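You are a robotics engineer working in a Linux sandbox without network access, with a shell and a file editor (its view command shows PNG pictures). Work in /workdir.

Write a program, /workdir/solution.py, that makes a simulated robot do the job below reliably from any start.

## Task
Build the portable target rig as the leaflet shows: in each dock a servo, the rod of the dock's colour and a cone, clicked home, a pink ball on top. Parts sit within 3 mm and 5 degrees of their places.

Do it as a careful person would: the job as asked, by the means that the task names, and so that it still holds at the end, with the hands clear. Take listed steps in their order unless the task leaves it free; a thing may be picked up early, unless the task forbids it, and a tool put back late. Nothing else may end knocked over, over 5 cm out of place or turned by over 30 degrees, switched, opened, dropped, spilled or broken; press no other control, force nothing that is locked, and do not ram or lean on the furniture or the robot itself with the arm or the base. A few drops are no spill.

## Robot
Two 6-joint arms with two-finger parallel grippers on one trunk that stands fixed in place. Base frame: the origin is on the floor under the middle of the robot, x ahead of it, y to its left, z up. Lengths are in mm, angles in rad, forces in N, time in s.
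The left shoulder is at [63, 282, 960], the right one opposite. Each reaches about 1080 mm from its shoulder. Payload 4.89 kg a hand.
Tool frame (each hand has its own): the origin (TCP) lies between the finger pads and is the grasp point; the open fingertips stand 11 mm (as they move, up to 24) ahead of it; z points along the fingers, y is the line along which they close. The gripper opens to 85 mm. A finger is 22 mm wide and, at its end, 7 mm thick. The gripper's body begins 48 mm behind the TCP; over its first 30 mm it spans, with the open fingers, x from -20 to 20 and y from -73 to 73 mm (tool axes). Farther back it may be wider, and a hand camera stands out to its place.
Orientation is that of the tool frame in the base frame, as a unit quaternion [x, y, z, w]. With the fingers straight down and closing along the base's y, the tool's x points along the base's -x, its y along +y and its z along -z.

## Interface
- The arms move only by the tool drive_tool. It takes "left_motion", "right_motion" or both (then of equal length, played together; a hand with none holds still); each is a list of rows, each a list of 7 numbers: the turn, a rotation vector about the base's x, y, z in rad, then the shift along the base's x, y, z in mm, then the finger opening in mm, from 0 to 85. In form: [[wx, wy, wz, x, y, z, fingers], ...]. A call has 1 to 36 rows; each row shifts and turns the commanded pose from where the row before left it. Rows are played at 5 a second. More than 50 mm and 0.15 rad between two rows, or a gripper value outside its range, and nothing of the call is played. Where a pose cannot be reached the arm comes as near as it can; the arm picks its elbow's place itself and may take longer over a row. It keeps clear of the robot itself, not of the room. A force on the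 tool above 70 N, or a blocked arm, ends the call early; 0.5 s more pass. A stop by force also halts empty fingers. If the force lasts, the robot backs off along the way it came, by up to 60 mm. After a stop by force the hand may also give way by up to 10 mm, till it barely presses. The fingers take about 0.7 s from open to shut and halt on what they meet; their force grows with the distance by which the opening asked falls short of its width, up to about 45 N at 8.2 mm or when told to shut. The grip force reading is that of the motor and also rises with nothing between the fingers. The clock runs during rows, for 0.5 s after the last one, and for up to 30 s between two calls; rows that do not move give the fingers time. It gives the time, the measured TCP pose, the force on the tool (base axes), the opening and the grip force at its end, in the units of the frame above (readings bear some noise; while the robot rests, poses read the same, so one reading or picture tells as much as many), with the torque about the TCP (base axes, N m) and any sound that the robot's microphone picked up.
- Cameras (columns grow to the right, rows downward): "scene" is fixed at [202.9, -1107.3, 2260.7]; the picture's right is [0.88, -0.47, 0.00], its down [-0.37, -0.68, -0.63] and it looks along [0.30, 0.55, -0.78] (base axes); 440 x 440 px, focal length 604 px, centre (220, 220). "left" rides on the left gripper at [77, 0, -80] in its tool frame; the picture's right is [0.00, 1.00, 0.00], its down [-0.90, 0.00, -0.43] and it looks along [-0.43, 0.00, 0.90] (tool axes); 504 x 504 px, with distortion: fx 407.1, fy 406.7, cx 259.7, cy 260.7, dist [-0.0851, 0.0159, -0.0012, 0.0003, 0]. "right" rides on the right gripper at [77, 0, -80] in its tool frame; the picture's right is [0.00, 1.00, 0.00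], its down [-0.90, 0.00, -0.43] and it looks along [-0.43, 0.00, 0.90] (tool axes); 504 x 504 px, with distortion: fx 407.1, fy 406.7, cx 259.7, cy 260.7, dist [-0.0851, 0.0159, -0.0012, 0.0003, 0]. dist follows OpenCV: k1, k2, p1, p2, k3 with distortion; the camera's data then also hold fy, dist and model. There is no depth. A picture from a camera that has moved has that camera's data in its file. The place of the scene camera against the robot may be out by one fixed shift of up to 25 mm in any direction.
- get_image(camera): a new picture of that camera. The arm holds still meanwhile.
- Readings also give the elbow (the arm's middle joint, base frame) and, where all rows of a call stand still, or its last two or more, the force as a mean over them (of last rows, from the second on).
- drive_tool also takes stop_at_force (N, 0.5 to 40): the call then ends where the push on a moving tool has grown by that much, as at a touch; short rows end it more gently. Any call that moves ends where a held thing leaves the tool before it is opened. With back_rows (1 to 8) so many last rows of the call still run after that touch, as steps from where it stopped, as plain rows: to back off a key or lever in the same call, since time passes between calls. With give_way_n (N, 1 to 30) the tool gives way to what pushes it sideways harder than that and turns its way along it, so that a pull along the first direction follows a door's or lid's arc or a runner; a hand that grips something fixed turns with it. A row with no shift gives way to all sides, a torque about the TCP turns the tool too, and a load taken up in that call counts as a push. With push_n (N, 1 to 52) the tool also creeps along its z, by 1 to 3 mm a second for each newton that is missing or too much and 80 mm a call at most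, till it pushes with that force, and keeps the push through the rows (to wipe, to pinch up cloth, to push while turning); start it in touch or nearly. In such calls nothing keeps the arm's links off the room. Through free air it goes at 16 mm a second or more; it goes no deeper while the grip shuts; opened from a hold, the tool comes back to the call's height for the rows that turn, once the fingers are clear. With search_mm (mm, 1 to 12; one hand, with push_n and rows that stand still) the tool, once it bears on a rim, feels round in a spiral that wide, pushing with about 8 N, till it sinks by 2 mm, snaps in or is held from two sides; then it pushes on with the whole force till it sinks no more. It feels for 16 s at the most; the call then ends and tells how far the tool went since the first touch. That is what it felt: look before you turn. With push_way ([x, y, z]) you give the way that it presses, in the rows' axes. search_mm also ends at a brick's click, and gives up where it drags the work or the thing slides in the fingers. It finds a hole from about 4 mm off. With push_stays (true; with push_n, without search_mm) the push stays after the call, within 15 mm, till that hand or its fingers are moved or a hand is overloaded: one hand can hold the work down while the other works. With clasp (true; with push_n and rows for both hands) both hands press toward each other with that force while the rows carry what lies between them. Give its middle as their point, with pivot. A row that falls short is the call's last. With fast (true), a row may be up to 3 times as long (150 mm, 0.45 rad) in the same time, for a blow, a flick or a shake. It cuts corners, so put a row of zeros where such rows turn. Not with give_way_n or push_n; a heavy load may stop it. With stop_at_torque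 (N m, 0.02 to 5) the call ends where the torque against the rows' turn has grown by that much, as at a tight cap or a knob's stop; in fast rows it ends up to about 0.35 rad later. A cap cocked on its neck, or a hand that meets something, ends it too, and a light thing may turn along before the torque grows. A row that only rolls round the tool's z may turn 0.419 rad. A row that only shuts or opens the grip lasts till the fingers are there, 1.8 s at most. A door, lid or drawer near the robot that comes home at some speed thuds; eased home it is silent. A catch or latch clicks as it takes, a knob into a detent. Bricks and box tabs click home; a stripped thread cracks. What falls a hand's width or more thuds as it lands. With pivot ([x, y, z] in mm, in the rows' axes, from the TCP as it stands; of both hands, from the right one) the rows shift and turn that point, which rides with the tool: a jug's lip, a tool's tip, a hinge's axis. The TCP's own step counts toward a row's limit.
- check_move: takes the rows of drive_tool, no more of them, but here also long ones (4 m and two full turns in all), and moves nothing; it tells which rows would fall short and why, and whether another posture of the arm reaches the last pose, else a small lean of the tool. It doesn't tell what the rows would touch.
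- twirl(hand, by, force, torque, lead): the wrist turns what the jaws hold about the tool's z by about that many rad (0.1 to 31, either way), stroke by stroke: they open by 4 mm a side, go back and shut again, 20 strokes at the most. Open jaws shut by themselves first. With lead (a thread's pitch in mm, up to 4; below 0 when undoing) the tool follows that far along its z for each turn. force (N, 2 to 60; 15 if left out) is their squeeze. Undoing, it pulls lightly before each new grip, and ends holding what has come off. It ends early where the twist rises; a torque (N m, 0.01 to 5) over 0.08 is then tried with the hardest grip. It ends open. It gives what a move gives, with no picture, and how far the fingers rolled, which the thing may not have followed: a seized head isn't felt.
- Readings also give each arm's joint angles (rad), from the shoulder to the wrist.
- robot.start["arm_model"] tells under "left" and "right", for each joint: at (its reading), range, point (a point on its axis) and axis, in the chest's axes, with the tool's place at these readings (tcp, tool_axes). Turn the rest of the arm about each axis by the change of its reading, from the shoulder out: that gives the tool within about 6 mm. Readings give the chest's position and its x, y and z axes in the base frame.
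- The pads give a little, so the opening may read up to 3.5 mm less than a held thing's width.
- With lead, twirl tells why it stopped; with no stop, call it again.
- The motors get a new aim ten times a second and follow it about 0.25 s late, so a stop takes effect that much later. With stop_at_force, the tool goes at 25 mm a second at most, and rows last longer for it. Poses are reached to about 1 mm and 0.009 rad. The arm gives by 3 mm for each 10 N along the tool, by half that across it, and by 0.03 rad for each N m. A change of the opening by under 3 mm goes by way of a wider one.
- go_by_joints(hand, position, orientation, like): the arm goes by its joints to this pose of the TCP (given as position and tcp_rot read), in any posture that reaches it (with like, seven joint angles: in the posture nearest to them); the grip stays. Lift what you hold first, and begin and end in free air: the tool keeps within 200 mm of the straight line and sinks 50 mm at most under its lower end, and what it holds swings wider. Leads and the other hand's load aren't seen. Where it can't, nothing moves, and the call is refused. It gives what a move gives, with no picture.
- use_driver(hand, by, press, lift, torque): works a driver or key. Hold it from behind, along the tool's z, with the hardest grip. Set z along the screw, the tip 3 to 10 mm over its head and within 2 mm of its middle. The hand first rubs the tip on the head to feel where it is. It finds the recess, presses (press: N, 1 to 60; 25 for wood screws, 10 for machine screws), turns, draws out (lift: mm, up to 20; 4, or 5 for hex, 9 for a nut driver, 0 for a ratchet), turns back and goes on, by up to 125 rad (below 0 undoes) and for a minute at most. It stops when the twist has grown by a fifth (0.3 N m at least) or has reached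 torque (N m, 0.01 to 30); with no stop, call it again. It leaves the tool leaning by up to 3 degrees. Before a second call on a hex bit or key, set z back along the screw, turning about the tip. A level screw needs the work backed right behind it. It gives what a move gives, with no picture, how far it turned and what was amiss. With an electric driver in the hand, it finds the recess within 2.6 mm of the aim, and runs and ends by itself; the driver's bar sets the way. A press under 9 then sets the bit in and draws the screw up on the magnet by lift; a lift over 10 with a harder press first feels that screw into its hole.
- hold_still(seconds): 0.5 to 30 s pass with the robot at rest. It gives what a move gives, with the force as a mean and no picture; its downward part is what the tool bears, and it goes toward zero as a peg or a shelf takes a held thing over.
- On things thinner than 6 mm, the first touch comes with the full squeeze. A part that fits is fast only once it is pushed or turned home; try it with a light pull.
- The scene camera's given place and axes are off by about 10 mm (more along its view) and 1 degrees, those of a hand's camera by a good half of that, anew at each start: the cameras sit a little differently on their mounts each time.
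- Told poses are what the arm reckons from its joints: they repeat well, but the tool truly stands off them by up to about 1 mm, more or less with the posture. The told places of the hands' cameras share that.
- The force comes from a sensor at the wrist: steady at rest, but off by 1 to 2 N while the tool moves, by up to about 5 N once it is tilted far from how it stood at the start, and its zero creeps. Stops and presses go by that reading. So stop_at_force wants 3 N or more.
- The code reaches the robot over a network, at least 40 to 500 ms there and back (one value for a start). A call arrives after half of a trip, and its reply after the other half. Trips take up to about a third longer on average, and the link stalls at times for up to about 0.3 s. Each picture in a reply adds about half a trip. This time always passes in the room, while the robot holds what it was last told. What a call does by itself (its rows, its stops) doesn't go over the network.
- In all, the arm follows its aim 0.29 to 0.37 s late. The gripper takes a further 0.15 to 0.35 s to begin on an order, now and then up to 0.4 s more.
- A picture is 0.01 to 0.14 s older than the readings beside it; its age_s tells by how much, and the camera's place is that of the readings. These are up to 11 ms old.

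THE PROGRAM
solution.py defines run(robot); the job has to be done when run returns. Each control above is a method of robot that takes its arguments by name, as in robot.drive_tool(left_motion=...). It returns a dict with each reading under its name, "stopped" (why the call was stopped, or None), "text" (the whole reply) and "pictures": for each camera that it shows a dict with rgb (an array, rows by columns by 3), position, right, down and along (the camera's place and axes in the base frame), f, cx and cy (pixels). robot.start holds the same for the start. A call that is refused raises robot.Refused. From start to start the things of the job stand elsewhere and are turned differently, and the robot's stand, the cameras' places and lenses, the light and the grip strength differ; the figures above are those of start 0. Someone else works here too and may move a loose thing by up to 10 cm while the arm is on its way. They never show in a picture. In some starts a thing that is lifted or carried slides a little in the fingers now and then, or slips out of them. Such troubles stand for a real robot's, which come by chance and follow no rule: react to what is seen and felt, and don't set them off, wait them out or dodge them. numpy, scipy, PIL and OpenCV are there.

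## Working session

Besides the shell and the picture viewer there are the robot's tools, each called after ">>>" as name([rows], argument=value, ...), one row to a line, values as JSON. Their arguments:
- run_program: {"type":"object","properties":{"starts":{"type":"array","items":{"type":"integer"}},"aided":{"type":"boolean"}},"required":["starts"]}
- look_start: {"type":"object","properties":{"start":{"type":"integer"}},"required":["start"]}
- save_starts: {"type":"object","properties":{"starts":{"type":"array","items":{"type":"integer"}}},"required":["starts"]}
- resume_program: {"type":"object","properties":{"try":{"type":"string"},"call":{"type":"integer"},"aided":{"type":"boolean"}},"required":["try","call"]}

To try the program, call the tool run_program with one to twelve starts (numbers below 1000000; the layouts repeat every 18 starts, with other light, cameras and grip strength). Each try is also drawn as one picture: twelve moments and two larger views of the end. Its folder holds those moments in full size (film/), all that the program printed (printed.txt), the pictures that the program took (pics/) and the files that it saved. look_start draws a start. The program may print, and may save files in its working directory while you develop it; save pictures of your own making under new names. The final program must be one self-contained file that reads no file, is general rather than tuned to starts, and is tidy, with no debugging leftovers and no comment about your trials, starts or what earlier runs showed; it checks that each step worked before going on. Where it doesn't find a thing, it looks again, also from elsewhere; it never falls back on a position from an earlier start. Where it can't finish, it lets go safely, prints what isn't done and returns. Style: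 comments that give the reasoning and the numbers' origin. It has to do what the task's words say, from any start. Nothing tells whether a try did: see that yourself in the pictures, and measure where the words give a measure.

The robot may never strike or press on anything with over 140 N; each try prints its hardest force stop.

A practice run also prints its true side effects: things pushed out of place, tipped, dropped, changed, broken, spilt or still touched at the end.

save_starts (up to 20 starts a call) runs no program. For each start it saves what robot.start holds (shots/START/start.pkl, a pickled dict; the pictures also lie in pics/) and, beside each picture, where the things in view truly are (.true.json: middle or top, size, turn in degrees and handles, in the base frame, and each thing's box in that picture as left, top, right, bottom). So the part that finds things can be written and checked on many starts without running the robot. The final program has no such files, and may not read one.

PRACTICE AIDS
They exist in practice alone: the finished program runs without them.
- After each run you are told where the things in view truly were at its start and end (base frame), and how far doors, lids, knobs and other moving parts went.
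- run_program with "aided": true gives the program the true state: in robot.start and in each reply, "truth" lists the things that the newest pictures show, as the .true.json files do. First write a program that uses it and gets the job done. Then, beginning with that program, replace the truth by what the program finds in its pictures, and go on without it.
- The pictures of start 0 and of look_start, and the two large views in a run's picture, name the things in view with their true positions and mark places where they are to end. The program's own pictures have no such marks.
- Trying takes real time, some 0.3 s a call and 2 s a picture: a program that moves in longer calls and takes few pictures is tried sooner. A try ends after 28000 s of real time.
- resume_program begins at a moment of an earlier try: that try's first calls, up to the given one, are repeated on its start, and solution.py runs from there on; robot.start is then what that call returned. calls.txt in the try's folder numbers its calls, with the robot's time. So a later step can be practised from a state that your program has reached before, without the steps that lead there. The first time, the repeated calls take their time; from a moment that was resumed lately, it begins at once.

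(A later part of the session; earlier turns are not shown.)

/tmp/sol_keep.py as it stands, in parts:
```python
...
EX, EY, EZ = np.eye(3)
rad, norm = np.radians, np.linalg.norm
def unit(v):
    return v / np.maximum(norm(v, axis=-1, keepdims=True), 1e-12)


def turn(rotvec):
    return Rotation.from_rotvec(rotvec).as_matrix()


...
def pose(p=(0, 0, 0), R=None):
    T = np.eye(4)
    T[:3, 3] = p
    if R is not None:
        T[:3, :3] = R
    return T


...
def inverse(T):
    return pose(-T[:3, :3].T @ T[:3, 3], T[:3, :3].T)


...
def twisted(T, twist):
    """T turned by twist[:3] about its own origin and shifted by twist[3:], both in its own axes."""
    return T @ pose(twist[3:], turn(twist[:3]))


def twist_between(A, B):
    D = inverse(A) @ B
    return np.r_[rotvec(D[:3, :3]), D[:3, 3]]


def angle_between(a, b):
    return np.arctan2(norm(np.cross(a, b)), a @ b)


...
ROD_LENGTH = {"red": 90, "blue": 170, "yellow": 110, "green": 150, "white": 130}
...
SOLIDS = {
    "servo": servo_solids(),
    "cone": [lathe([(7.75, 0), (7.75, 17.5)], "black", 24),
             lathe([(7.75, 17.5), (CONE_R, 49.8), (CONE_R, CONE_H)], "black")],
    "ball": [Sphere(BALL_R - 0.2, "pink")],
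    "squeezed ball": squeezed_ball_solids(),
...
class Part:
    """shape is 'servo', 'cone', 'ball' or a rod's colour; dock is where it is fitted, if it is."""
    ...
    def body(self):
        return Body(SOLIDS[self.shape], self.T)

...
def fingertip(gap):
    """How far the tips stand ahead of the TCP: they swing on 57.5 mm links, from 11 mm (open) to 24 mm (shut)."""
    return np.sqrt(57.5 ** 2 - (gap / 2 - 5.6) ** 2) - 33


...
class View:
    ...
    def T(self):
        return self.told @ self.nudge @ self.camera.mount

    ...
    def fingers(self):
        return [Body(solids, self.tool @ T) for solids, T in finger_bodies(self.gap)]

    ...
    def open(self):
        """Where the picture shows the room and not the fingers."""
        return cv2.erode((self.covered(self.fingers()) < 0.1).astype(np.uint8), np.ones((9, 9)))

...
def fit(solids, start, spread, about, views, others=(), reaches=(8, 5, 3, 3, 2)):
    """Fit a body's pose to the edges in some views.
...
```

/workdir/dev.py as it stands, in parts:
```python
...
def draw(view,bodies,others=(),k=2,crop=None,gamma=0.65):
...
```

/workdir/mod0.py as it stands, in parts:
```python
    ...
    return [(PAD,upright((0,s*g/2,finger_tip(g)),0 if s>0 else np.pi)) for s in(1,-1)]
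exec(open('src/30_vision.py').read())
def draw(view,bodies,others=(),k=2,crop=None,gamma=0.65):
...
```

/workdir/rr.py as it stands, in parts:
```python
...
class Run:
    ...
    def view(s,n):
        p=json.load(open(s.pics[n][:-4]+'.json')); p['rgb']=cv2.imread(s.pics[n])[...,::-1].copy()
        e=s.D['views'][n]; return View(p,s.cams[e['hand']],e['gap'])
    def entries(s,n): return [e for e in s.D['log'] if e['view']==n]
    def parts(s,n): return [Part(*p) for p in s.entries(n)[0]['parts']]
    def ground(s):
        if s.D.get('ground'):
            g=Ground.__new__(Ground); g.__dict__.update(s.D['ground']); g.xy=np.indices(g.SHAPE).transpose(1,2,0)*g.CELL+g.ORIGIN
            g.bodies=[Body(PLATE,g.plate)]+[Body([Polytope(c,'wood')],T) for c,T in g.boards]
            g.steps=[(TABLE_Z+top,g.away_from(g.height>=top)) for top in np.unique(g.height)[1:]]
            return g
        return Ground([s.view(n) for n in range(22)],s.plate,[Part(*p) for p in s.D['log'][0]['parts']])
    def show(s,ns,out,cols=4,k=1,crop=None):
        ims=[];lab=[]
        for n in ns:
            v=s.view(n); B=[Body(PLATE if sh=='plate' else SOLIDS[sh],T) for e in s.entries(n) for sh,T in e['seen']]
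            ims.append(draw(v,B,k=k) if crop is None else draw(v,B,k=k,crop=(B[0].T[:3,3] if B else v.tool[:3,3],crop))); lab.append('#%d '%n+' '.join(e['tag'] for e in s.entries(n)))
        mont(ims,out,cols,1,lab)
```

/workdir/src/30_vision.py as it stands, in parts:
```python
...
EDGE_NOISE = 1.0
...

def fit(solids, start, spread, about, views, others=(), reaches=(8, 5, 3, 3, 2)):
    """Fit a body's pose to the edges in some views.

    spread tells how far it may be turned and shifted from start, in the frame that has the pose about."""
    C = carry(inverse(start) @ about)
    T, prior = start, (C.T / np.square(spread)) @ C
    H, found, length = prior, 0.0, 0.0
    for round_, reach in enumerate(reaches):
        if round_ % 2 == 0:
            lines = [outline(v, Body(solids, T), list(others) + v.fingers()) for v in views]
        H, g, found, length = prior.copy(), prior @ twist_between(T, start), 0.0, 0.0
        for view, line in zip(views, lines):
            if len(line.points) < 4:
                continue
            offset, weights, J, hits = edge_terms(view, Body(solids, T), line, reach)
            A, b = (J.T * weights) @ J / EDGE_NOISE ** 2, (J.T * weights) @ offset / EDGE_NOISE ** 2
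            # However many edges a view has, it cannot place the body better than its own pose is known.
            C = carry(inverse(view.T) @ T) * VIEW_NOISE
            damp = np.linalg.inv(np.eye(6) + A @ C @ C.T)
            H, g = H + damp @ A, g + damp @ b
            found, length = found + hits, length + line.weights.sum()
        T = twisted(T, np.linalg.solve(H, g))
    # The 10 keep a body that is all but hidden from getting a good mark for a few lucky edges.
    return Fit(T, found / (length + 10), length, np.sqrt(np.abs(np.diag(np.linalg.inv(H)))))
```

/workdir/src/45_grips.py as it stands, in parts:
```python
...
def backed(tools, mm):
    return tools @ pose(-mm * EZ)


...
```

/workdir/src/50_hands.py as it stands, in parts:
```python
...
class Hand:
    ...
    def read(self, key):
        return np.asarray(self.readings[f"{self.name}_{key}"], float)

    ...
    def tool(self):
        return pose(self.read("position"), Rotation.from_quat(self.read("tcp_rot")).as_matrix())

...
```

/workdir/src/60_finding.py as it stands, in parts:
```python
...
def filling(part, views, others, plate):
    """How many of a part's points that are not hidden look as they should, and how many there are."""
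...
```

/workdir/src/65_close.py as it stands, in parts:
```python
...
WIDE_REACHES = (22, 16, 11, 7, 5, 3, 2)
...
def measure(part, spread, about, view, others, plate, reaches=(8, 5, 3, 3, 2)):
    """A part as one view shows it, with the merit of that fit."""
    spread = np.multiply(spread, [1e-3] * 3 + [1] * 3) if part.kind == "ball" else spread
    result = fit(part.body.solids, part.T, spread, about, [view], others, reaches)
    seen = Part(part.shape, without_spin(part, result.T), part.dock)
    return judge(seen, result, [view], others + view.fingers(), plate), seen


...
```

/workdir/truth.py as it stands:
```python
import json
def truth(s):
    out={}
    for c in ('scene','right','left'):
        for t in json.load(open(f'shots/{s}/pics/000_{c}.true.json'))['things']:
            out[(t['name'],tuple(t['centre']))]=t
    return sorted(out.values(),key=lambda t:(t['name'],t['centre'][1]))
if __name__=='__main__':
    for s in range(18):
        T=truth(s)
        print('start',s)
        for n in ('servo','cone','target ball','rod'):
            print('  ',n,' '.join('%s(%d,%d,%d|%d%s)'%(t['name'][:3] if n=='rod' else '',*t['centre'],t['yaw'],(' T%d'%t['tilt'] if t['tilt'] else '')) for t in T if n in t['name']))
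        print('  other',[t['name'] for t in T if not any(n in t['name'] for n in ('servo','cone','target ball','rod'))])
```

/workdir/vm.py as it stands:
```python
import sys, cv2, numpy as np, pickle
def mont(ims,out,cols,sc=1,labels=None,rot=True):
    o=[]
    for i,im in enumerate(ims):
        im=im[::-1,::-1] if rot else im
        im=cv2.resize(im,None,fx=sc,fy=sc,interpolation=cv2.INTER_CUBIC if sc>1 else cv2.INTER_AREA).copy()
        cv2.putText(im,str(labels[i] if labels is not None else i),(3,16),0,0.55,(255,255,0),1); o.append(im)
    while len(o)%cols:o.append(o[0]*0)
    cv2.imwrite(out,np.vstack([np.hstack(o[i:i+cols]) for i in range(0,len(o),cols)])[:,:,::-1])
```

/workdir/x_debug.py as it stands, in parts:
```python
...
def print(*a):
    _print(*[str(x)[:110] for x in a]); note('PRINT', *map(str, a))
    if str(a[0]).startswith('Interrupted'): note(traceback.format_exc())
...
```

View /workdir/runs/017_start33/film.png

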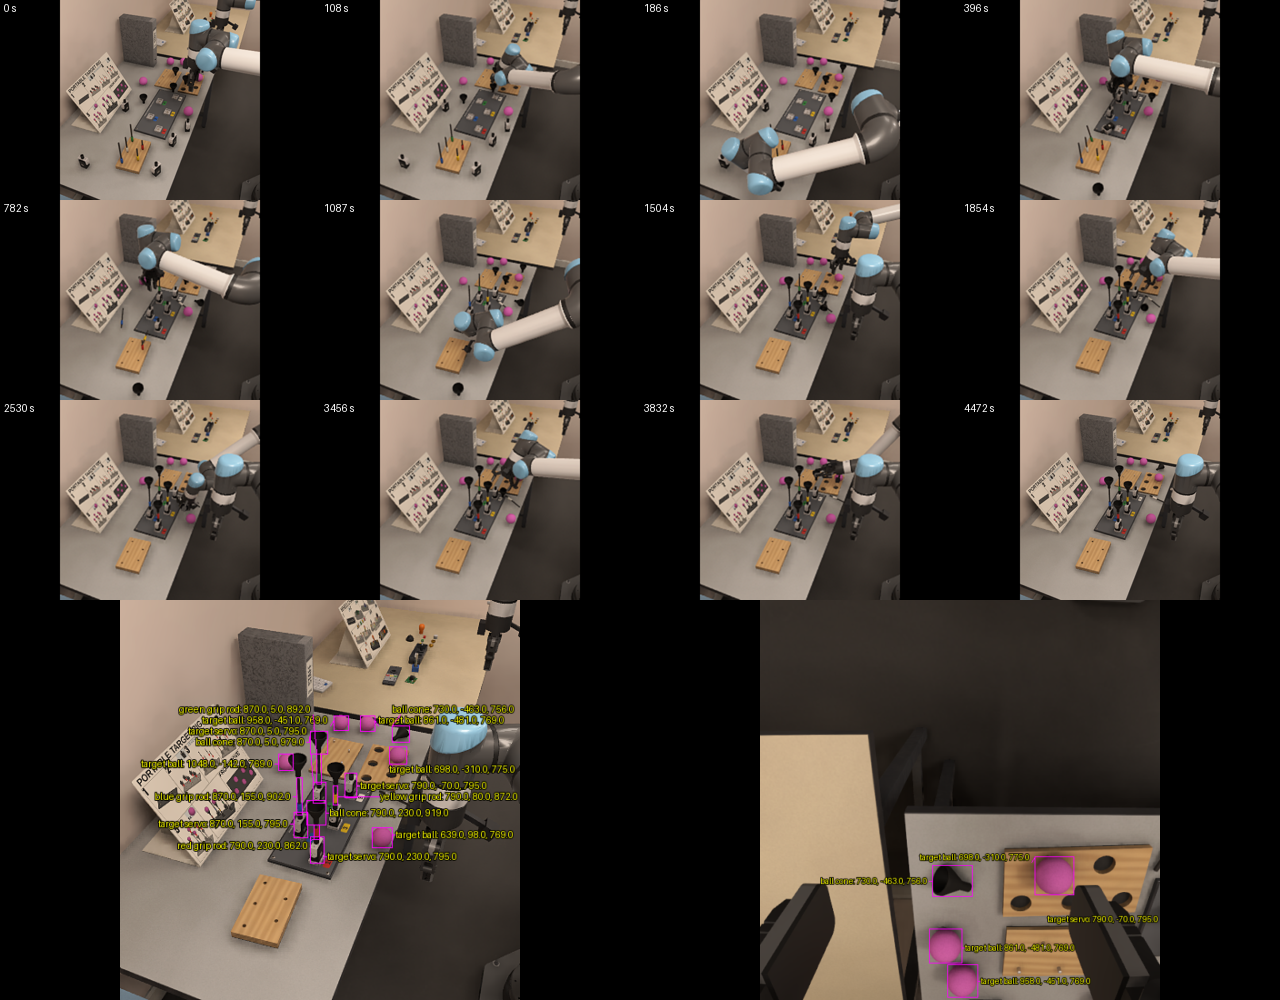

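```bash
cd /workdir && awk '$1>470 && $1<720' runs/017_start33/log.txt | cut -c1-200; cat rr.py
```

```text
 477.8 found green [888.7 373.5 816.0] 7.46
 477.8 stock 20
 477.8 move left white(877,436,806 l0)->white cost 4.4 tilt 24 w8
 487.3 take #70  0.77 [-0.0 0.0 -0.0 0.1 0.2 0.0]
 493.9 shut 7.90 8
 497.8 weight 0.07
 497.8 held #71  0.68 [-0.0 -0.4 0.0 0.5 -0.0 -0.0] 7.90
 503.6   ! left [805.3 -16.5 944.5]  {} thud
 503.6 DROP rod [805.3 -16.5 944.5] 12 18
 508.1 PRINT the white rod has slipped from the fingers; looking again
 525.7 found white [850.1 -43.2 756.8] 89.57
 525.7 stock 20
 525.7 move right white(850,-43,756 l89)->white cost 9.3 tilt 45 w8
 539.1 take #77  0.44 [-0.4 0.1 -0.0 -0.1 0.4 -0.2]
 544.9   felt [1.0 0.2 -4.5] [-0.2 2.8 0.4]
 547.7 shut 7.90 8
 551.7 weight 0.43
 551.7 held #78  0.53 [0.1 4.5 -0.0 4.5 0.6 -5.5] 7.90
 559.1 held #79  0.70 [0.1 -0.7 0.0 1.4 0.2 0.2] 7.90
 559.1 seat #79  0.48 [0.0 0.0 0.0 0.1 -0.2 0.0]
 563.0   press [0.6 -0.1 15.3] False [0.0 -0.5 -1.3]
 580.3   press [0.5 -0.9 13.1] False [-0.1 -0.5 5.4]
 582.4 held #80  0.73 [0.1 -0.2 0.0 0.5 0.3 0.9] 7.90
 582.4 seat #80  0.55 [0.0 0.0 -0.0 0.2 -0.2 -0.0]
 586.3   press [0.6 0.4 14.4] False [0.3 -0.7 -1.0]
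 603.6   press [2.0 0.6 12.5] False [-1.1 -0.3 6.3]
 605.7 held #81  0.73 [-0.1 -0.2 0.0 0.2 -0.2 0.2] 7.90
 605.7 seat #81  0.58 [0.0 0.0 -0.0 0.2 -0.3 0.0]
 609.4   press [0.7 -0.4 12.8] False [-0.1 -0.7 -1.0]
 626.7   press [0.1 -1.5 10.5] False [-0.4 -0.5 4.4]
 629.0 held #82  0.68 [0.2 -0.4 0.0 0.9 0.4 1.0] 7.90
 629.0 seat #82  0.61 [0.0 0.0 0.0 0.3 -0.2 -0.0]
 633.0   press [0.9 0.2 11.8] False [-0.7 -0.2 -0.6]
 643.5   ! right [755.2 -77.8 939.8] stopped in row 4 (right hand): it sank and bears again, or is held from two sides; the commanded pose is now t {} None
 643.5   press [-2.9 -0.3 -9.4] False [-0.6 -0.9 -0.6]
 645.4   press [-2.8 -0.3 -10.7] False [-1.3 -0.3 14.6]
 650.8 after #83  0.03 [-3.1 0.3 -0.0 2.3 -3.6 0.8]
 657.5 move left green(888,373,815 l7)->green cost 4.4 tilt 24 w8
 663.6 take #84  0.70 [-0.1 0.2 0.0 0.1 0.2 0.1]
 669.9 shut 7.90 8
 673.9 weight 0.94
 673.9 held #85  0.76 [0.1 -0.1 -0.0 0.3 0.2 -0.3] 7.90
 677.7 held #86  0.73 [0.1 -0.1 0.0 0.3 0.2 -0.3] 7.90
 677.7 seat #86  0.77 [0.0 -0.0 -0.0 0.3 -0.5 0.0]
 681.4   press [-0.2 -0.2 17.7] False [-1.3 0.0 -0.3]
 684.4   ! left [864.9 6.1 918.6] stopped in row 4 (left hand): it sank and bears again, or is held from two sides; the commanded pose is now th {} snap
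 684.4   press [-0.4 -0.5 -0.2] True [-1.0 0.1 0.0]
 687.8 after #87  0.77 [-0.0 0.0 0.0 0.1 0.2 -0.3]
 687.8 move left yellow(804,465,796 l0)->yellow cost 4.4 tilt 24 w8
 693.8 take #88  0.63 [-0.0 0.1 -0.0 0.0 0.2 -0.3]
 700.5 shut 7.90 8
 704.5 weight 0.07
 704.5 held #89  0.54 [0.1 -0.4 0.0 0.3 0.1 -0.2] 7.90
 711.0   ! left [817.8 298.9 951.5]  {} thud
 711.0 DROP rod [817.8 298.9 951.5] 5 15
 715.5 PRINT the yellow rod has slipped from the fingers; looking again
from dev import *
start=pickle.load(open('shots/0/start.pkl','rb'))
arms={h:Arm(h,start) for h in HANDS}
class Run:
    def __init__(s,name):
        s.dir=glob.glob(f'/workdir/runs/{name}')[0]; s.D=pickle.load(open(s.dir+'/dump.pkl','rb'))
        s.pics=sorted(glob.glob(s.dir+'/pics/*.png'),key=lambda f:int(os.path.basename(f).split('_')[0]))[3:]
        s.cams={h:Camera() for h in HANDS}
        for h,(m,z,g) in s.D['cams'].items(): s.cams[h].mount,s.cams[h].zoom,s.cams[h].grey=m,z,g
        s.plate=s.D['plate']
    def view(s,n):
        p=json.load(open(s.pics[n][:-4]+'.json')); p['rgb']=cv2.imread(s.pics[n])[...,::-1].copy()
        e=s.D['views'][n]; return View(p,s.cams[e['hand']],e['gap'])
    def entries(s,n): return [e for e in s.D['log'] if e['view']==n]
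    def parts(s,n): return [Part(*p) for p in s.entries(n)[0]['parts']]
    def ground(s):
        if s.D.get('ground'):
            g=Ground.__new__(Ground); g.__dict__.update(s.D['ground']); g.xy=np.indices(g.SHAPE).transpose(1,2,0)*g.CELL+g.ORIGIN
            g.bodies=[Body(PLATE,g.plate)]+[Body([Polytope(c,'wood')],T) for c,T in g.boards]
            g.steps=[(TABLE_Z+top,g.away_from(g.height>=top)) for top in np.unique(g.height)[1:]]
            return g
        return Ground([s.view(n) for n in range(22)],s.plate,[Part(*p) for p in s.D['log'][0]['parts']])
    def show(s,ns,out,cols=4,k=1,crop=None):
        ims=[];lab=[]
        for n in ns:
            v=s.view(n); B=[Body(PLATE if sh=='plate' else SOLIDS[sh],T) for e in s.entries(n) for sh,T in e['seen']]
            ims.append(draw(v,B,k=k) if crop is None else draw(v,B,k=k,crop=(B[0].T[:3,3] if B else v.tool[:3,3],crop))); lab.append('#%d '%n+' '.join(e['tag'] for e in s.entries(n)))
        mont(ims,out,cols,1,lab)
```

```bash
cd /workdir && cat > t.py <<'E'
from rr import *
r=Run('017_start33')
r.show([77,78,79,80,81,82,83,216],'/tmp/a.png',4)
E
python3 t.py
```

```text
(no output)
```

View /tmp/a.png

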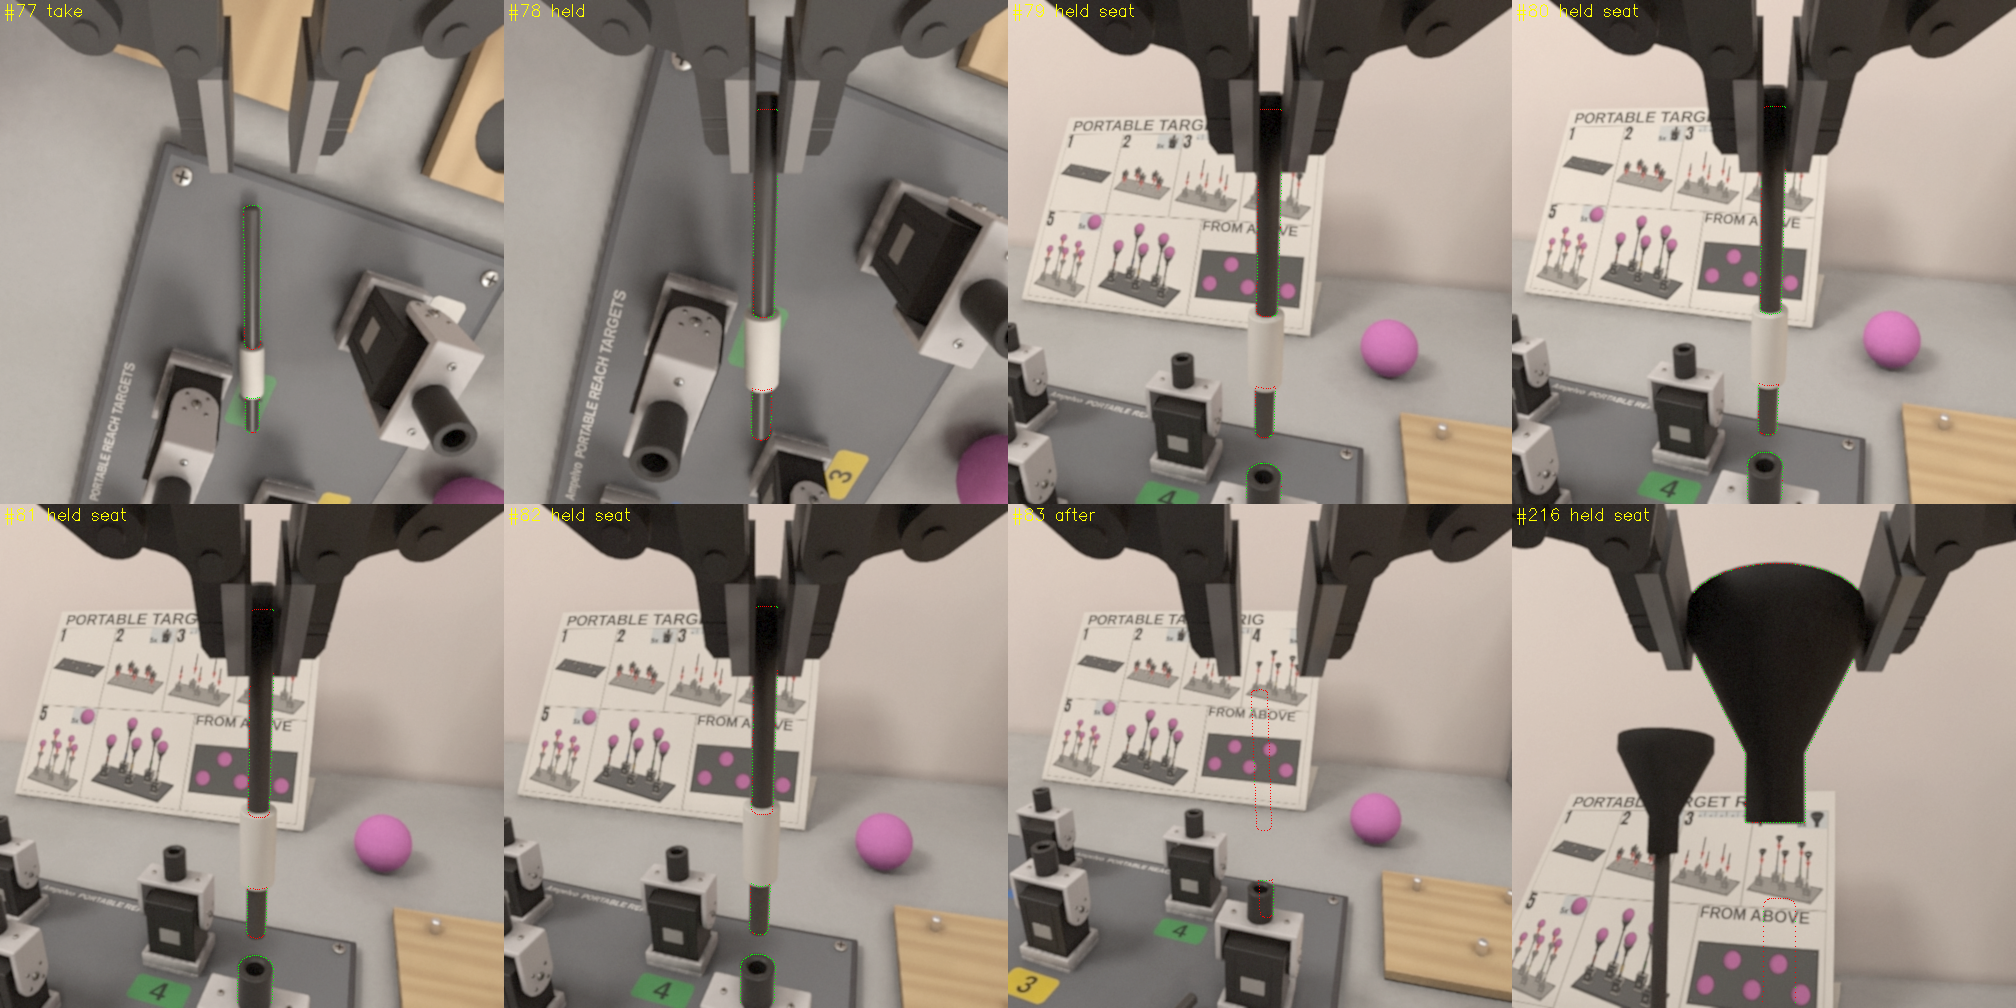

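```bash
cd /workdir && python3 - <<'E'
import glob,re
n=0;ok=0
import collections
A=collections.defaultdict(list)
for f in sorted(glob.glob('runs/01[1-7]_start*/log.txt')):
    L=open(f).read().splitlines(); last=None; kind=None
    for i,l in enumerate(L):
        m=re.search(r'move \w+ (\w+)\(',l)
        if m: kind=m.group(1); last=None
        if ' press ' in l: last=l
        if ' after ' in l:
            merit=float(l.split()[3])
            A[kind if kind in('servo','cone','ball') else 'rod'].append(merit)
            if last:
                n+=1
                if 'False' in last: print(f,last,'|',l)
            if merit<0.35: print('LOW',f,kind,last,l)
            last=None
print(n)
import numpy as np
for k,v in A.items(): print(k,len(v),np.percentile(v,[0,1,5,50]))
E
cat > t.py <<'E'
from rr import *
r=Run('017_start33')
g=r.ground()
for n in (78,79,80,81,82):
    v=r.view(n); e=r.entries(n)[0]; sh,T=e['seen'][0]
    others=g.bodies+[p.body for p in r.parts(n)]
    part=Part(sh,T); pinch=backed(v.tool,12-fingertip(8))
    for tip in (0,-.1,.1,-.2,.2):
      for sl in (0,6):
        p=Part(sh,twisted(pinch,(0,tip,0,0,0,0))@inverse(pinch)@part.T@pose(sl*EZ))
        m,s=measure(p,(0.02,0.15,0.02,6,0.5,6),pinch,v,others,r.plate,WIDE_REACHES)
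        print(n,tip,sl,'%.2f'%m,np.round(s.T[:3,3]-T[:3,3],1),np.round(np.degrees(angle_between(s.T[:3,2],T[:3,2])),1))
E
python3 t.py
```

```text
runs/013_start11/log.txt  701.3   press [0.9 1.1 -1.4] False [0.9 0.3 13.7] |  706.7 after #114  0.69 [-0.0 0.0 -0.0 0.5 0.2 0.6]
runs/014_start16/log.txt 1400.0   press [0.4 -0.9 16.7] False [-0.6 -1.4 5.5] | 1421.0 after #231  0.79 [-0.8 -0.1 -0.0 0.1 -3.7 0.6]
LOW runs/014_start17/log.txt green None  626.9 after #82  0.27 [-0.7 -0.1 0.0 1.1 2.0 0.2]
LOW runs/014_start17/log.txt green None 2325.6 after #413  0.33 [-4.6 -1.2 0.0 4.8 -18.5 2.6]
runs/017_start33/log.txt  645.4   press [-2.8 -0.3 -10.7] False [-1.3 -0.3 14.6] |  650.8 after #83  0.03 [-3.1 0.3 -0.0 2.3 -3.6 0.8]
LOW runs/017_start33/log.txt white  645.4   press [-2.8 -0.3 -10.7] False [-1.3 -0.3 14.6]  650.8 after #83  0.03 [-3.1 0.3 -0.0 2.3 -3.6 0.8]
runs/017_start33/log.txt 1643.5   press [0.4 -0.6 -38.7] False [-0.7 -0.6 -2.0] | 1663.9 after #221  0.77 [1.1 0.9 -0.0 0.0 -1.2 0.6]
runs/017_start33/log.txt 1815.5   press [-0.3 -0.5 -39.0] False [-1.3 -0.7 -0.5] | 1835.8 after #251  0.31 [1.7 -0.3 -0.0 0.2 5.1 -6.2]
LOW runs/017_start33/log.txt cone 1815.5   press [-0.3 -0.5 -39.0] False [-1.3 -0.7 -0.5] 1835.8 after #251  0.31 [1.7 -0.3 -0.0 0.2 5.1 -6.2]
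runs/017_start33/log.txt 2008.8   press [0.1 0.1 -39.8] False [-0.4 -0.2 -2.3] | 2028.1 after #287  0.73 [0.2 0.5 -0.0 -0.2 0.5 -0.7]
runs/017_start33/log.txt 2178.4   press [-0.2 -0.2 -39.1] False [-2.2 0.2 -0.6] | 2198.1 after #317  0.81 [0.3 -0.7 0.0 0.5 -0.6 -0.4]
runs/017_start33/log.txt 2348.4   press [0.1 -0.2 -28.9] False [-1.3 2.2 4.5] | 2369.6 after #347  0.82 [0.3 -0.2 0.0 -0.7 0.1 0.7]
runs/017_start33/log.txt 2514.3   press [0.5 0.2 -37.6] False [0.0 3.1 -1.1] | 2532.9 after #377  0.81 [0.2 -0.2 0.0 0.4 1.1 -0.2]
runs/017_start33/log.txt 2678.1   press [0.2 -0.1 -39.5] False [0.4 2.5 -0.7] | 2696.6 after #405  0.75 [0.4 0.2 0.0 -0.0 -0.6 0.3]
runs/017_start33/log.txt 3843.8   press [1.3 -0.4 -37.8] False [-0.3 -0.2 -1.4] | 3862.3 after #662  0.69 [0.2 1.0 0.0 -0.4 0.4 0.2]
runs/017_start33/log.txt 4007.0   press [-0.2 -0.9 -23.9] False [-2.9 -0.3 0.8] | 4024.8 after #692  0.73 [0.2 -1.0 0.0 0.6 0.3 -0.1]
runs/017_start33/log.txt 4371.4   press [0.3 -0.3 -39.1] False [1.1 -0.2 -0.8] | 4391.3 after #761  0.79 [-0.3 0.8 -0.0 -0.4 -0.1 -0.1]
runs/017_start34/log.txt 1156.6   press [0.3 -0.5 12.1] False [0.7 -0.5 9.5] | 1175.3 after #130  0.70 [0.0 0.0 0.0 -1.8 3.5 7.5]
311
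cone 141 [0.31  0.706 0.78  0.85 ]
servo 116 [0.5   0.533 0.61  0.76 ]
rod 130 [0.03   0.2874 0.4945 0.73  ]
ball 159 [0.71   0.7158 0.74   0.85  ]
78 0 0 0.50 [ 0.6 -1.2  1.9] 1.0
78 0 6 0.41 [ 1.6 -4.5  0.8] 1.8
78 -0.1 0 0.36 [ -1.6   0.6 -13. ] 9.2
78 -0.1 6 0.32 [  0.6  -5.6 -11. ] 8.1
78 0.1 0 0.49 [0.  0.3 1. ] 1.6
78 0.1 6 0.46 [ 1.1 -3.2  4.2] 1.0
78 -0.2 0 0.27 [  0.4  -5.5 -15.1] 10.1
78 -0.2 6 0.24 [  0.4  -6.  -16.2] 10.7
78 0.2 0 0.33 [-1.8  5.5  6.2] 1.1
78 0.2 6 0.51 [ 0.1  0.1 -0.2] 2.7
79 0 0 0.57 [-3.7 -0.8  3.3] 2.8
79 0 6 0.56 [-4.1 -0.9  3.7] 3.0
79 -0.1 0 0.49 [-1.  -0.2  3.5] 4.5
79 -0.1 6 0.39 [1.4 0.3 4.5] 4.2
79 0.1 0 0.57 [-3.6 -0.7  3.1] 2.6
79 0.1 6 0.57 [-4.2 -0.9  3.7] 2.9
79 -0.2 0 0.32 [4.5 0.9 4.7] 5.8
79 -0.2 6 0.29 [6.5 1.2 5.8] 7.0
79 0.2 0 0.28 [-30.7  -8.4   0.5] 13.5
79 0.2 6 0.59 [-4.3 -0.9  3.7] 2.9
80 0 0 0.62 [-4.4 -1.   3.8] 2.1
80 0 6 0.57 [-6.1 -1.4  5.4] 1.0
80 -0.1 0 0.53 [-1.7 -0.4  4.1] 3.7
80 -0.1 6 0.50 [ 0.4 -0.   6.1] 4.0
80 0.1 0 0.63 [-4.3 -1.   3.6] 1.9
80 0.1 6 0.61 [-5.  -1.2  4.4] 2.4
80 -0.2 0 0.45 [2.5 0.4 5.6] 5.1
80 -0.2 6 0.39 [4.7 0.8 6.6] 6.7
80 0.2 0 0.34 [-21.7  -5.5  -3. ] 9.3
80 0.2 6 0.62 [-4.9 -1.2  4.2] 2.3
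81 0 0 0.71 [-5.3 -1.2  4.2] 0.2
81 0 6 0.57 [-7.2 -1.8  6.3] 1.5
81 -0.1 0 0.58 [-1.2 -0.4  3.4] 2.4
81 -0.1 6 0.40 [-1.3 -0.5  7.4] 2.9
81 0.1 0 0.72 [-4.8 -1.1  3.5] 0.5
81 0.1 6 0.68 [-5.5 -1.3  4.3] 0.2
81 -0.2 0 0.38 [-0.6 -0.3  6.9] 3.1
81 -0.2 6 0.31 [4.3 0.7 8. ] 5.6
81 0.2 0 0.39 [-10.4  -2.5  -2.6] 3.5
81 0.2 6 0.72 [-5.7 -1.3  4.5] 0.3
82 0 0 0.69 [-5.4 -1.1  4.5] 0.6
82 0 6 0.58 [-7.5 -1.7  7. ] 1.6
82 -0.1 0 0.61 [-0.3 -0.1  4.5] 3.6
82 -0.1 6 0.44 [-2.9 -0.7  7.8] 3.0
82 0.1 0 0.69 [-5. -1.  4.] 0.9
82 0.1 6 0.67 [-6.2 -1.3  5.4] 0.1
82 -0.2 0 0.51 [1.6 0.2 4.3] 4.7
82 -0.2 6 0.41 [2.9 0.4 8.8] 5.8
82 0.2 0 0.29 [-23.8  -6.   -1.8] 10.1
82 0.2 6 0.70 [-5.8 -1.2  4.8] 0.4
```

```bash
cd /workdir && cat dev.py | head -60; cat > t.py <<'E'
from rr import *
r=Run('017_start33')
g=r.ground(); ims=[];lab=[]
for n in (79,81):
    v=r.view(n); e=r.entries(n)[0]; sh,T=e['seen'][0]
    others=g.bodies+[p.body for p in r.parts(n)]
    part=Part(sh,T); pinch=backed(v.tool,12-fingertip(8))
    m,s=measure(part,(0.02,0.15,0.02,6,0.5,6),pinch,v,others,r.plate,WIDE_REACHES)
    for p in (part,s):
        res=fit(p.body.solids,p.T,[1e-4]*6,pinch,[v],others,(2,))
        print(n,res.quality,res.length,filling(p,[v],others+v.fingers(),r.plate))
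        im=draw(v,[p.body],k=3); ims.append(im[230:1400,650:920]); lab.append(str(n))
mont(ims,'/tmp/a.png',4,1,lab)
E
python3 t.py
```

```text
import os; os.environ['OMP_NUM_THREADS']=os.environ['OPENBLAS_NUM_THREADS']='1'
import glob,pickle,time,sys,json
for _f in sorted(glob.glob('/workdir/src/*.py')): exec(compile(open(_f).read(),_f,'exec'))
from vm import mont
np.set_printoptions(precision=2,suppress=True,linewidth=170)
def draw(view,bodies,others=(),k=2,crop=None,gamma=0.65):
    im=cv2.resize((255*(view.rgb/255.)**gamma).astype(np.uint8),None,fx=k,fy=k,interpolation=cv2.INTER_CUBIC)
    for b in bodies:
        l=outline(view,b,[o for o in list(others)+list(bodies) if o.T is not b.T]+view.fingers())
        if not len(l.points): continue
        uv=view.project(apply(b.T,l.points))
        off,st=find_edges(view,uv,l.normals,l.contrast,3)
        for p,o,s in zip(uv,off,st):
            q=np.round((p+.5)*k-.5).astype(int); im[max(q[1],0):q[1]+1+(k>1.5),max(q[0],0):q[0]+1+(k>1.5)]=(0,255,0) if abs(o)<1.3 and s>.1 else (255,0,0)
    if crop is not None:
        c,w=crop; c=np.round(view.project(c)*k).astype(int); im=cv2.copyMakeBorder(im,w,w,w,w,cv2.BORDER_CONSTANT); c=np.clip(c,0,int(504*k)-1); im=im[c[1]:c[1]+2*w,c[0]:c[0]+2*w]
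    return im
from truth import truth
def load(s,cal=True):
    f=glob.glob(f'/workdir/runs/00[678]_start{s}/views.pkl')[0]
    S=pickle.load(open(f,'rb')); cams={h:Camera() for h in HANDS}
    V=[View(e['pic'],cams[e['hand']],85) for e in S]
    for v,e in zip(V,S): v.tag,v.hand=e['tag'],e['hand']
    for h in HANDS: cams[h].grey=table_colour([v for v in V if v.hand==h and v.tag=='survey'])
    cf=f'/workdir/cache/cal{s}.pkl'
    if cal and os.path.exists(cf):
        plate,ms,nd=pickle.load(open(cf,'rb'))
        for h in HANDS: cams[h].mount,cams[h].zoom=ms[h]
        for v,n in zip(V,nd): v.nudge=n
        return V,plate
    P=find_plate([v for v in V if v.hand=='left' and v.tag=='survey'])
    F=calibrate(V,P); os.makedirs('/workdir/cache',exist_ok=True)
    pickle.dump((F.T,{h:(c.mount,c.zoom) for h,c in cams.items()},[v.nudge for v in V]),open(cf,'wb'))
    print(s,F.T[:3,3],'%.2f'%np.degrees(heading(F.T[:3,0])),'q %.2f'%F.quality,*[f'{twist_between(np.eye(4),c.mount)*[57.3,57.3,57.3,1,1,1]} {c.zoom:.4f}' for c in cams.values()])
    return V,F.T
79 0.548262361013779 155.62592874985558 (np.float64(61.818359375), np.float64(65.0))
79 0.6528562878716362 154.12993758435942 (np.float64(60.328125), np.float64(65.0))
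81 0.5730202333594935 154.6144733291395 (np.float64(63.908203125), np.float64(66.0))
81 0.7858058343370992 152.64799921864252 (np.float64(60.78515625), np.float64(64.0))
```

View /tmp/a.png

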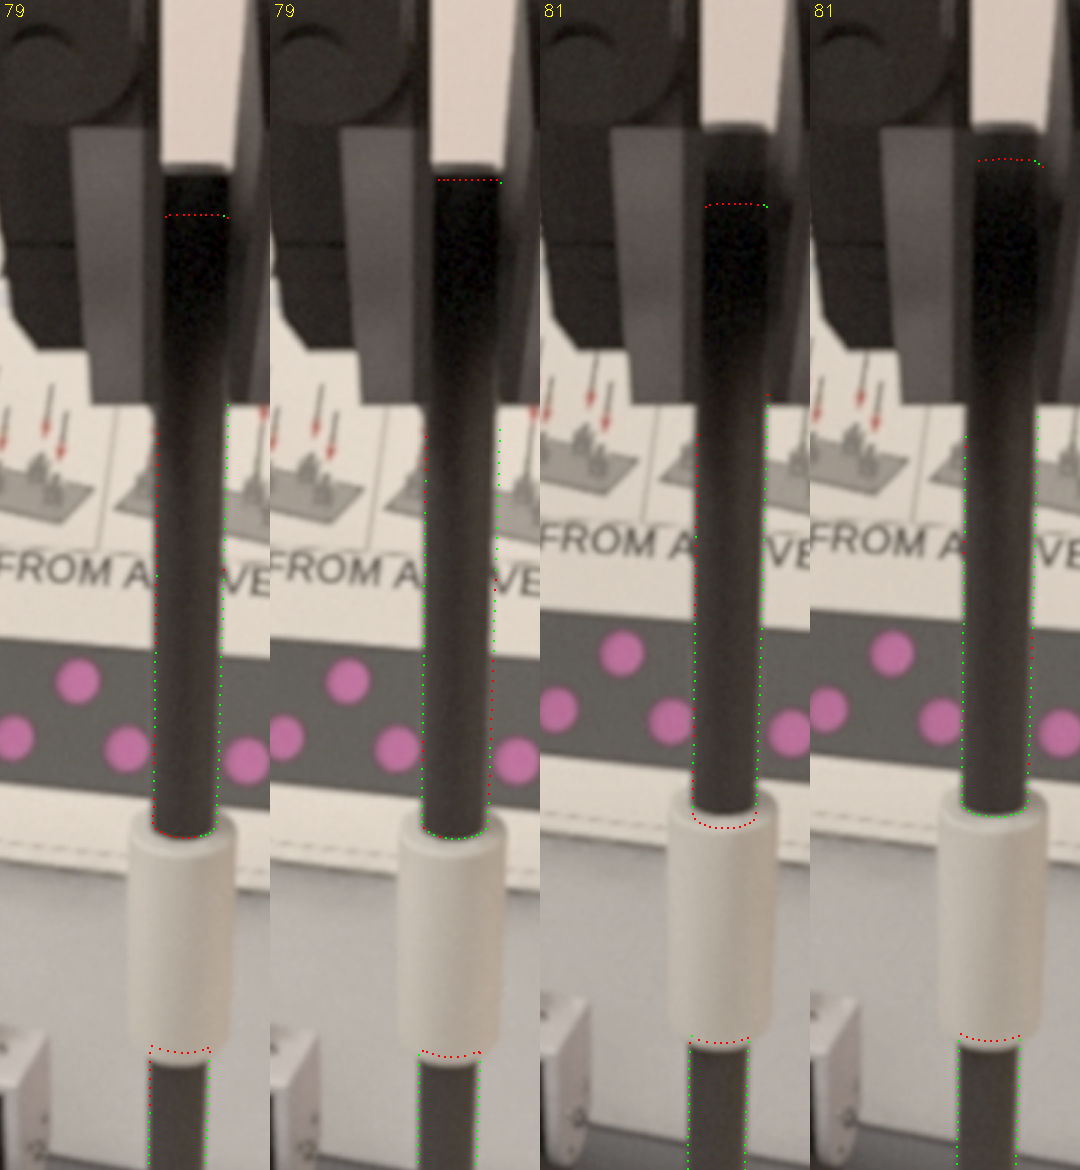

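```bash
cd /workdir && python3 - <<'E'
import re
p='src/30_vision.py'; s=open(p).read()
s=s.replace("""def fit(solids, start, spread, about, views, others=(), reaches=(8, 5, 3, 3, 2)):
    \"\"\"Fit a body's pose to the edges in some views.

    spread tells how far it may be turned and shifted from start, in the frame that has the pose about.\"\"\"
""","""def fit(solids, start, spread, about, views, others=(), reaches=(8, 5, 3, 3, 2), swell=0.0):
    \"\"\"Fit a body's pose to the edges in some views.

    spread tells how far it may be turned and shifted from start, in the frame that has the pose about.
    swell tells by how many pixels it may look thicker or thinner all round than it is.\"\"\"
""")
s=s.replace("""            A, b = (J.T * weights) @ J / EDGE_NOISE ** 2, (J.T * weights) @ offset / EDGE_NOISE ** 2
""","""            weights = weights / EDGE_NOISE ** 2
            weighted = (J - weights @ J * swell ** 2 / (1 + weights.sum() * swell ** 2)).T * weights
            A, b = weighted @ J, weighted @ offset
""")
open(p,'w').write(s)
E
cat > t.py <<'E'
from rr import *
import collections
res=collections.defaultdict(list)
names=[os.path.basename(d) for d in sorted(glob.glob('runs/01[2347]_start*'))]
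cases=[]
for name in names:
    r=Run(name); g=None
    log=r.D['log']
    for i,e in enumerate(log):
        if e['tag']=='held' and e['seen'][0][0] in ROD_LENGTH and i+2<len(log) and log[i+1]['tag']=='seat' and log[i+2]['tag']=='after' and float(log[i+2]['text'].split()[2])>0.4:
            g=g or r.ground()
            v=r.view(e['view']); sh,T=e['seen'][0]
            cases.append((name,e['view'],v,sh,T,g.bodies+[p.body for p in r.parts(e['view'])],r.plate))
print(len(cases))
rng=np.random.default_rng(0)
for name,n,v,sh,T,others,plate in cases:
    pinch=backed(v.tool,12-fingertip(v.gap))
    tip=rng.normal()*0.04; sl=rng.uniform(-4,4)
    T0=twisted(pinch,(0,tip,0,0,0,0))@inverse(pinch)@T@pose(sl*EZ)
    for sw in (0,0.3,1.0):
        f=fit(SOLIDS[sh],T0,(0.02,0.15,0.02,6,0.5,6),pinch,[v],others,WIDE_REACHES,sw)
        d=(f.T[:3,3]-T[:3,3]); ax=unit(v.T[:3,2]*(1,1,0))
        res[sw].append((d@ax,norm(d[:2]),d[2],np.degrees(angle_between(f.T[:3,2],T[:3,2])),f.quality))
for sw,a in res.items():
    a=np.array(a); print(sw,'mean',a.mean(0),'std',a.std(0),'p50/p90/max lateral',np.percentile(a[:,1],[50,90,100]))
r=Run('017_start33'); g=r.ground()
for n in (78,79,80,81,82):
    v=r.view(n); sh,T=r.entries(n)[0]['seen'][0]; pinch=backed(v.tool,12-fingertip(8))
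    for sw in (0,.3,1):
        f=fit(SOLIDS[sh],T,(0.02,0.15,0.02,6,0.5,6),pinch,[v],g.bodies+[p.body for p in r.parts(n)],WIDE_REACHES,sw)
        print(n,sw,f.T[:3,3]-T[:3,3],'%.1f %.2f'%(np.degrees(angle_between(f.T[:3,2],T[:3,2])),f.quality))
E
time python3 t.py
```

```text
80
0 mean [-0.1   0.86  0.09  0.49  0.87] std [1.43 1.16 1.12 0.57 0.1 ] p50/p90/max lateral [0.64 1.54 9.62]
0.3 mean [-0.43  0.92  0.5   0.7   0.86] std [1.45 1.21 1.16 0.58 0.1 ] p50/p90/max lateral [0.59 1.75 9.63]
1.0 mean [-0.57  1.    0.81  0.82  0.86] std [1.14 0.81 1.38 0.49 0.11] p50/p90/max lateral [0.85 1.89 4.44]
78 0 [ 0.57 -1.19  1.92] 1.0 0.70
78 0.3 [ 0.91 -2.28  3.  ] 1.4 0.69
78 1 [ 1.47 -3.82  4.27] 2.7 0.67
79 0 [-3.65 -0.77  3.26] 2.8 0.66
79 0.3 [-4.06 -0.87  3.63] 3.3 0.69
79 1 [-4.19 -0.9   3.71] 3.4 0.69
80 0 [-4.4  -1.01  3.84] 2.1 0.71
80 0.3 [-5.08 -1.16  4.5 ] 2.8 0.73
80 1 [-5.31 -1.19  4.73] 3.1 0.72
81 0 [-5.28 -1.24  4.21] 0.2 0.81
81 0.3 [-4.52 -1.02  3.33] 0.8 0.80
81 1 [-4.45 -1.02  3.3 ] 0.8 0.79
82 0 [-5.43 -1.08  4.49] 0.6 0.80
82 0.3 [-4.56 -0.86  3.57] 1.6 0.77
82 1 [-4.45 -0.83  3.48] 1.7 0.76
real	0m6.729s
user	0m6.545s
sys	0m0.240s
```

```bash
cd /workdir && cat > t.py <<'E'
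from rr import *
r=Run('017_start33'); g=r.ground()
v8=r.view(78); sh,T8=r.entries(78)[0]['seen'][0]
ch=np.array([0.1/57.3,4.5/57.3,0,4.5,0.6,-5.5])
held=inverse(v8.tool)@T8@inverse(pose(ch[3:],turn(ch[:3])))
print(inverse(held))
ims=[]
for n in (78,79,80):
    v=r.view(n); others=g.bodies+[p.body for p in r.parts(n)]
    part=Part(sh,v.tool@held); pinch=backed(v.tool,12-fingertip(8))
    m,s=measure(part,(0.008,0.015,0.008,1.0,0.4,1.0),pinch,v,others,r.plate)
    print(n,m,twist_between(part.T,s.T), s.T[:3,3]-r.entries(n)[0]['seen'][0][1][:3,3])
    for p in (part,s):
        im=draw(v,[p.body],k=3); ims.append(im[200:1400,650:920])
mont(ims,'/tmp/a.png',6,1,['']*6)
E
time python3 t.py
```

```text
[[ -0.71  -0.     0.7  -18.1 ]
 [ -0.     1.    -0.     1.04]
 [ -0.7   -0.    -0.71 130.24]
 [  0.     0.     0.     1.  ]]
78 0.0839346282568767 [-0.01  0.   -0.   -0.21 -1.15 -0.16] [ 0.06 -5.59  4.74]
79 0.26148070604666845 [ 0.   -0.   -0.    0.33  0.84 -0.16] [-5.8  -1.51  4.84]
80 0.2569467584247697 [ 0.01 -0.    0.    0.54  1.09  0.79] [-6.07 -1.67  4.96]
real	0m0.541s
user	0m0.503s
sys	0m0.052s
```

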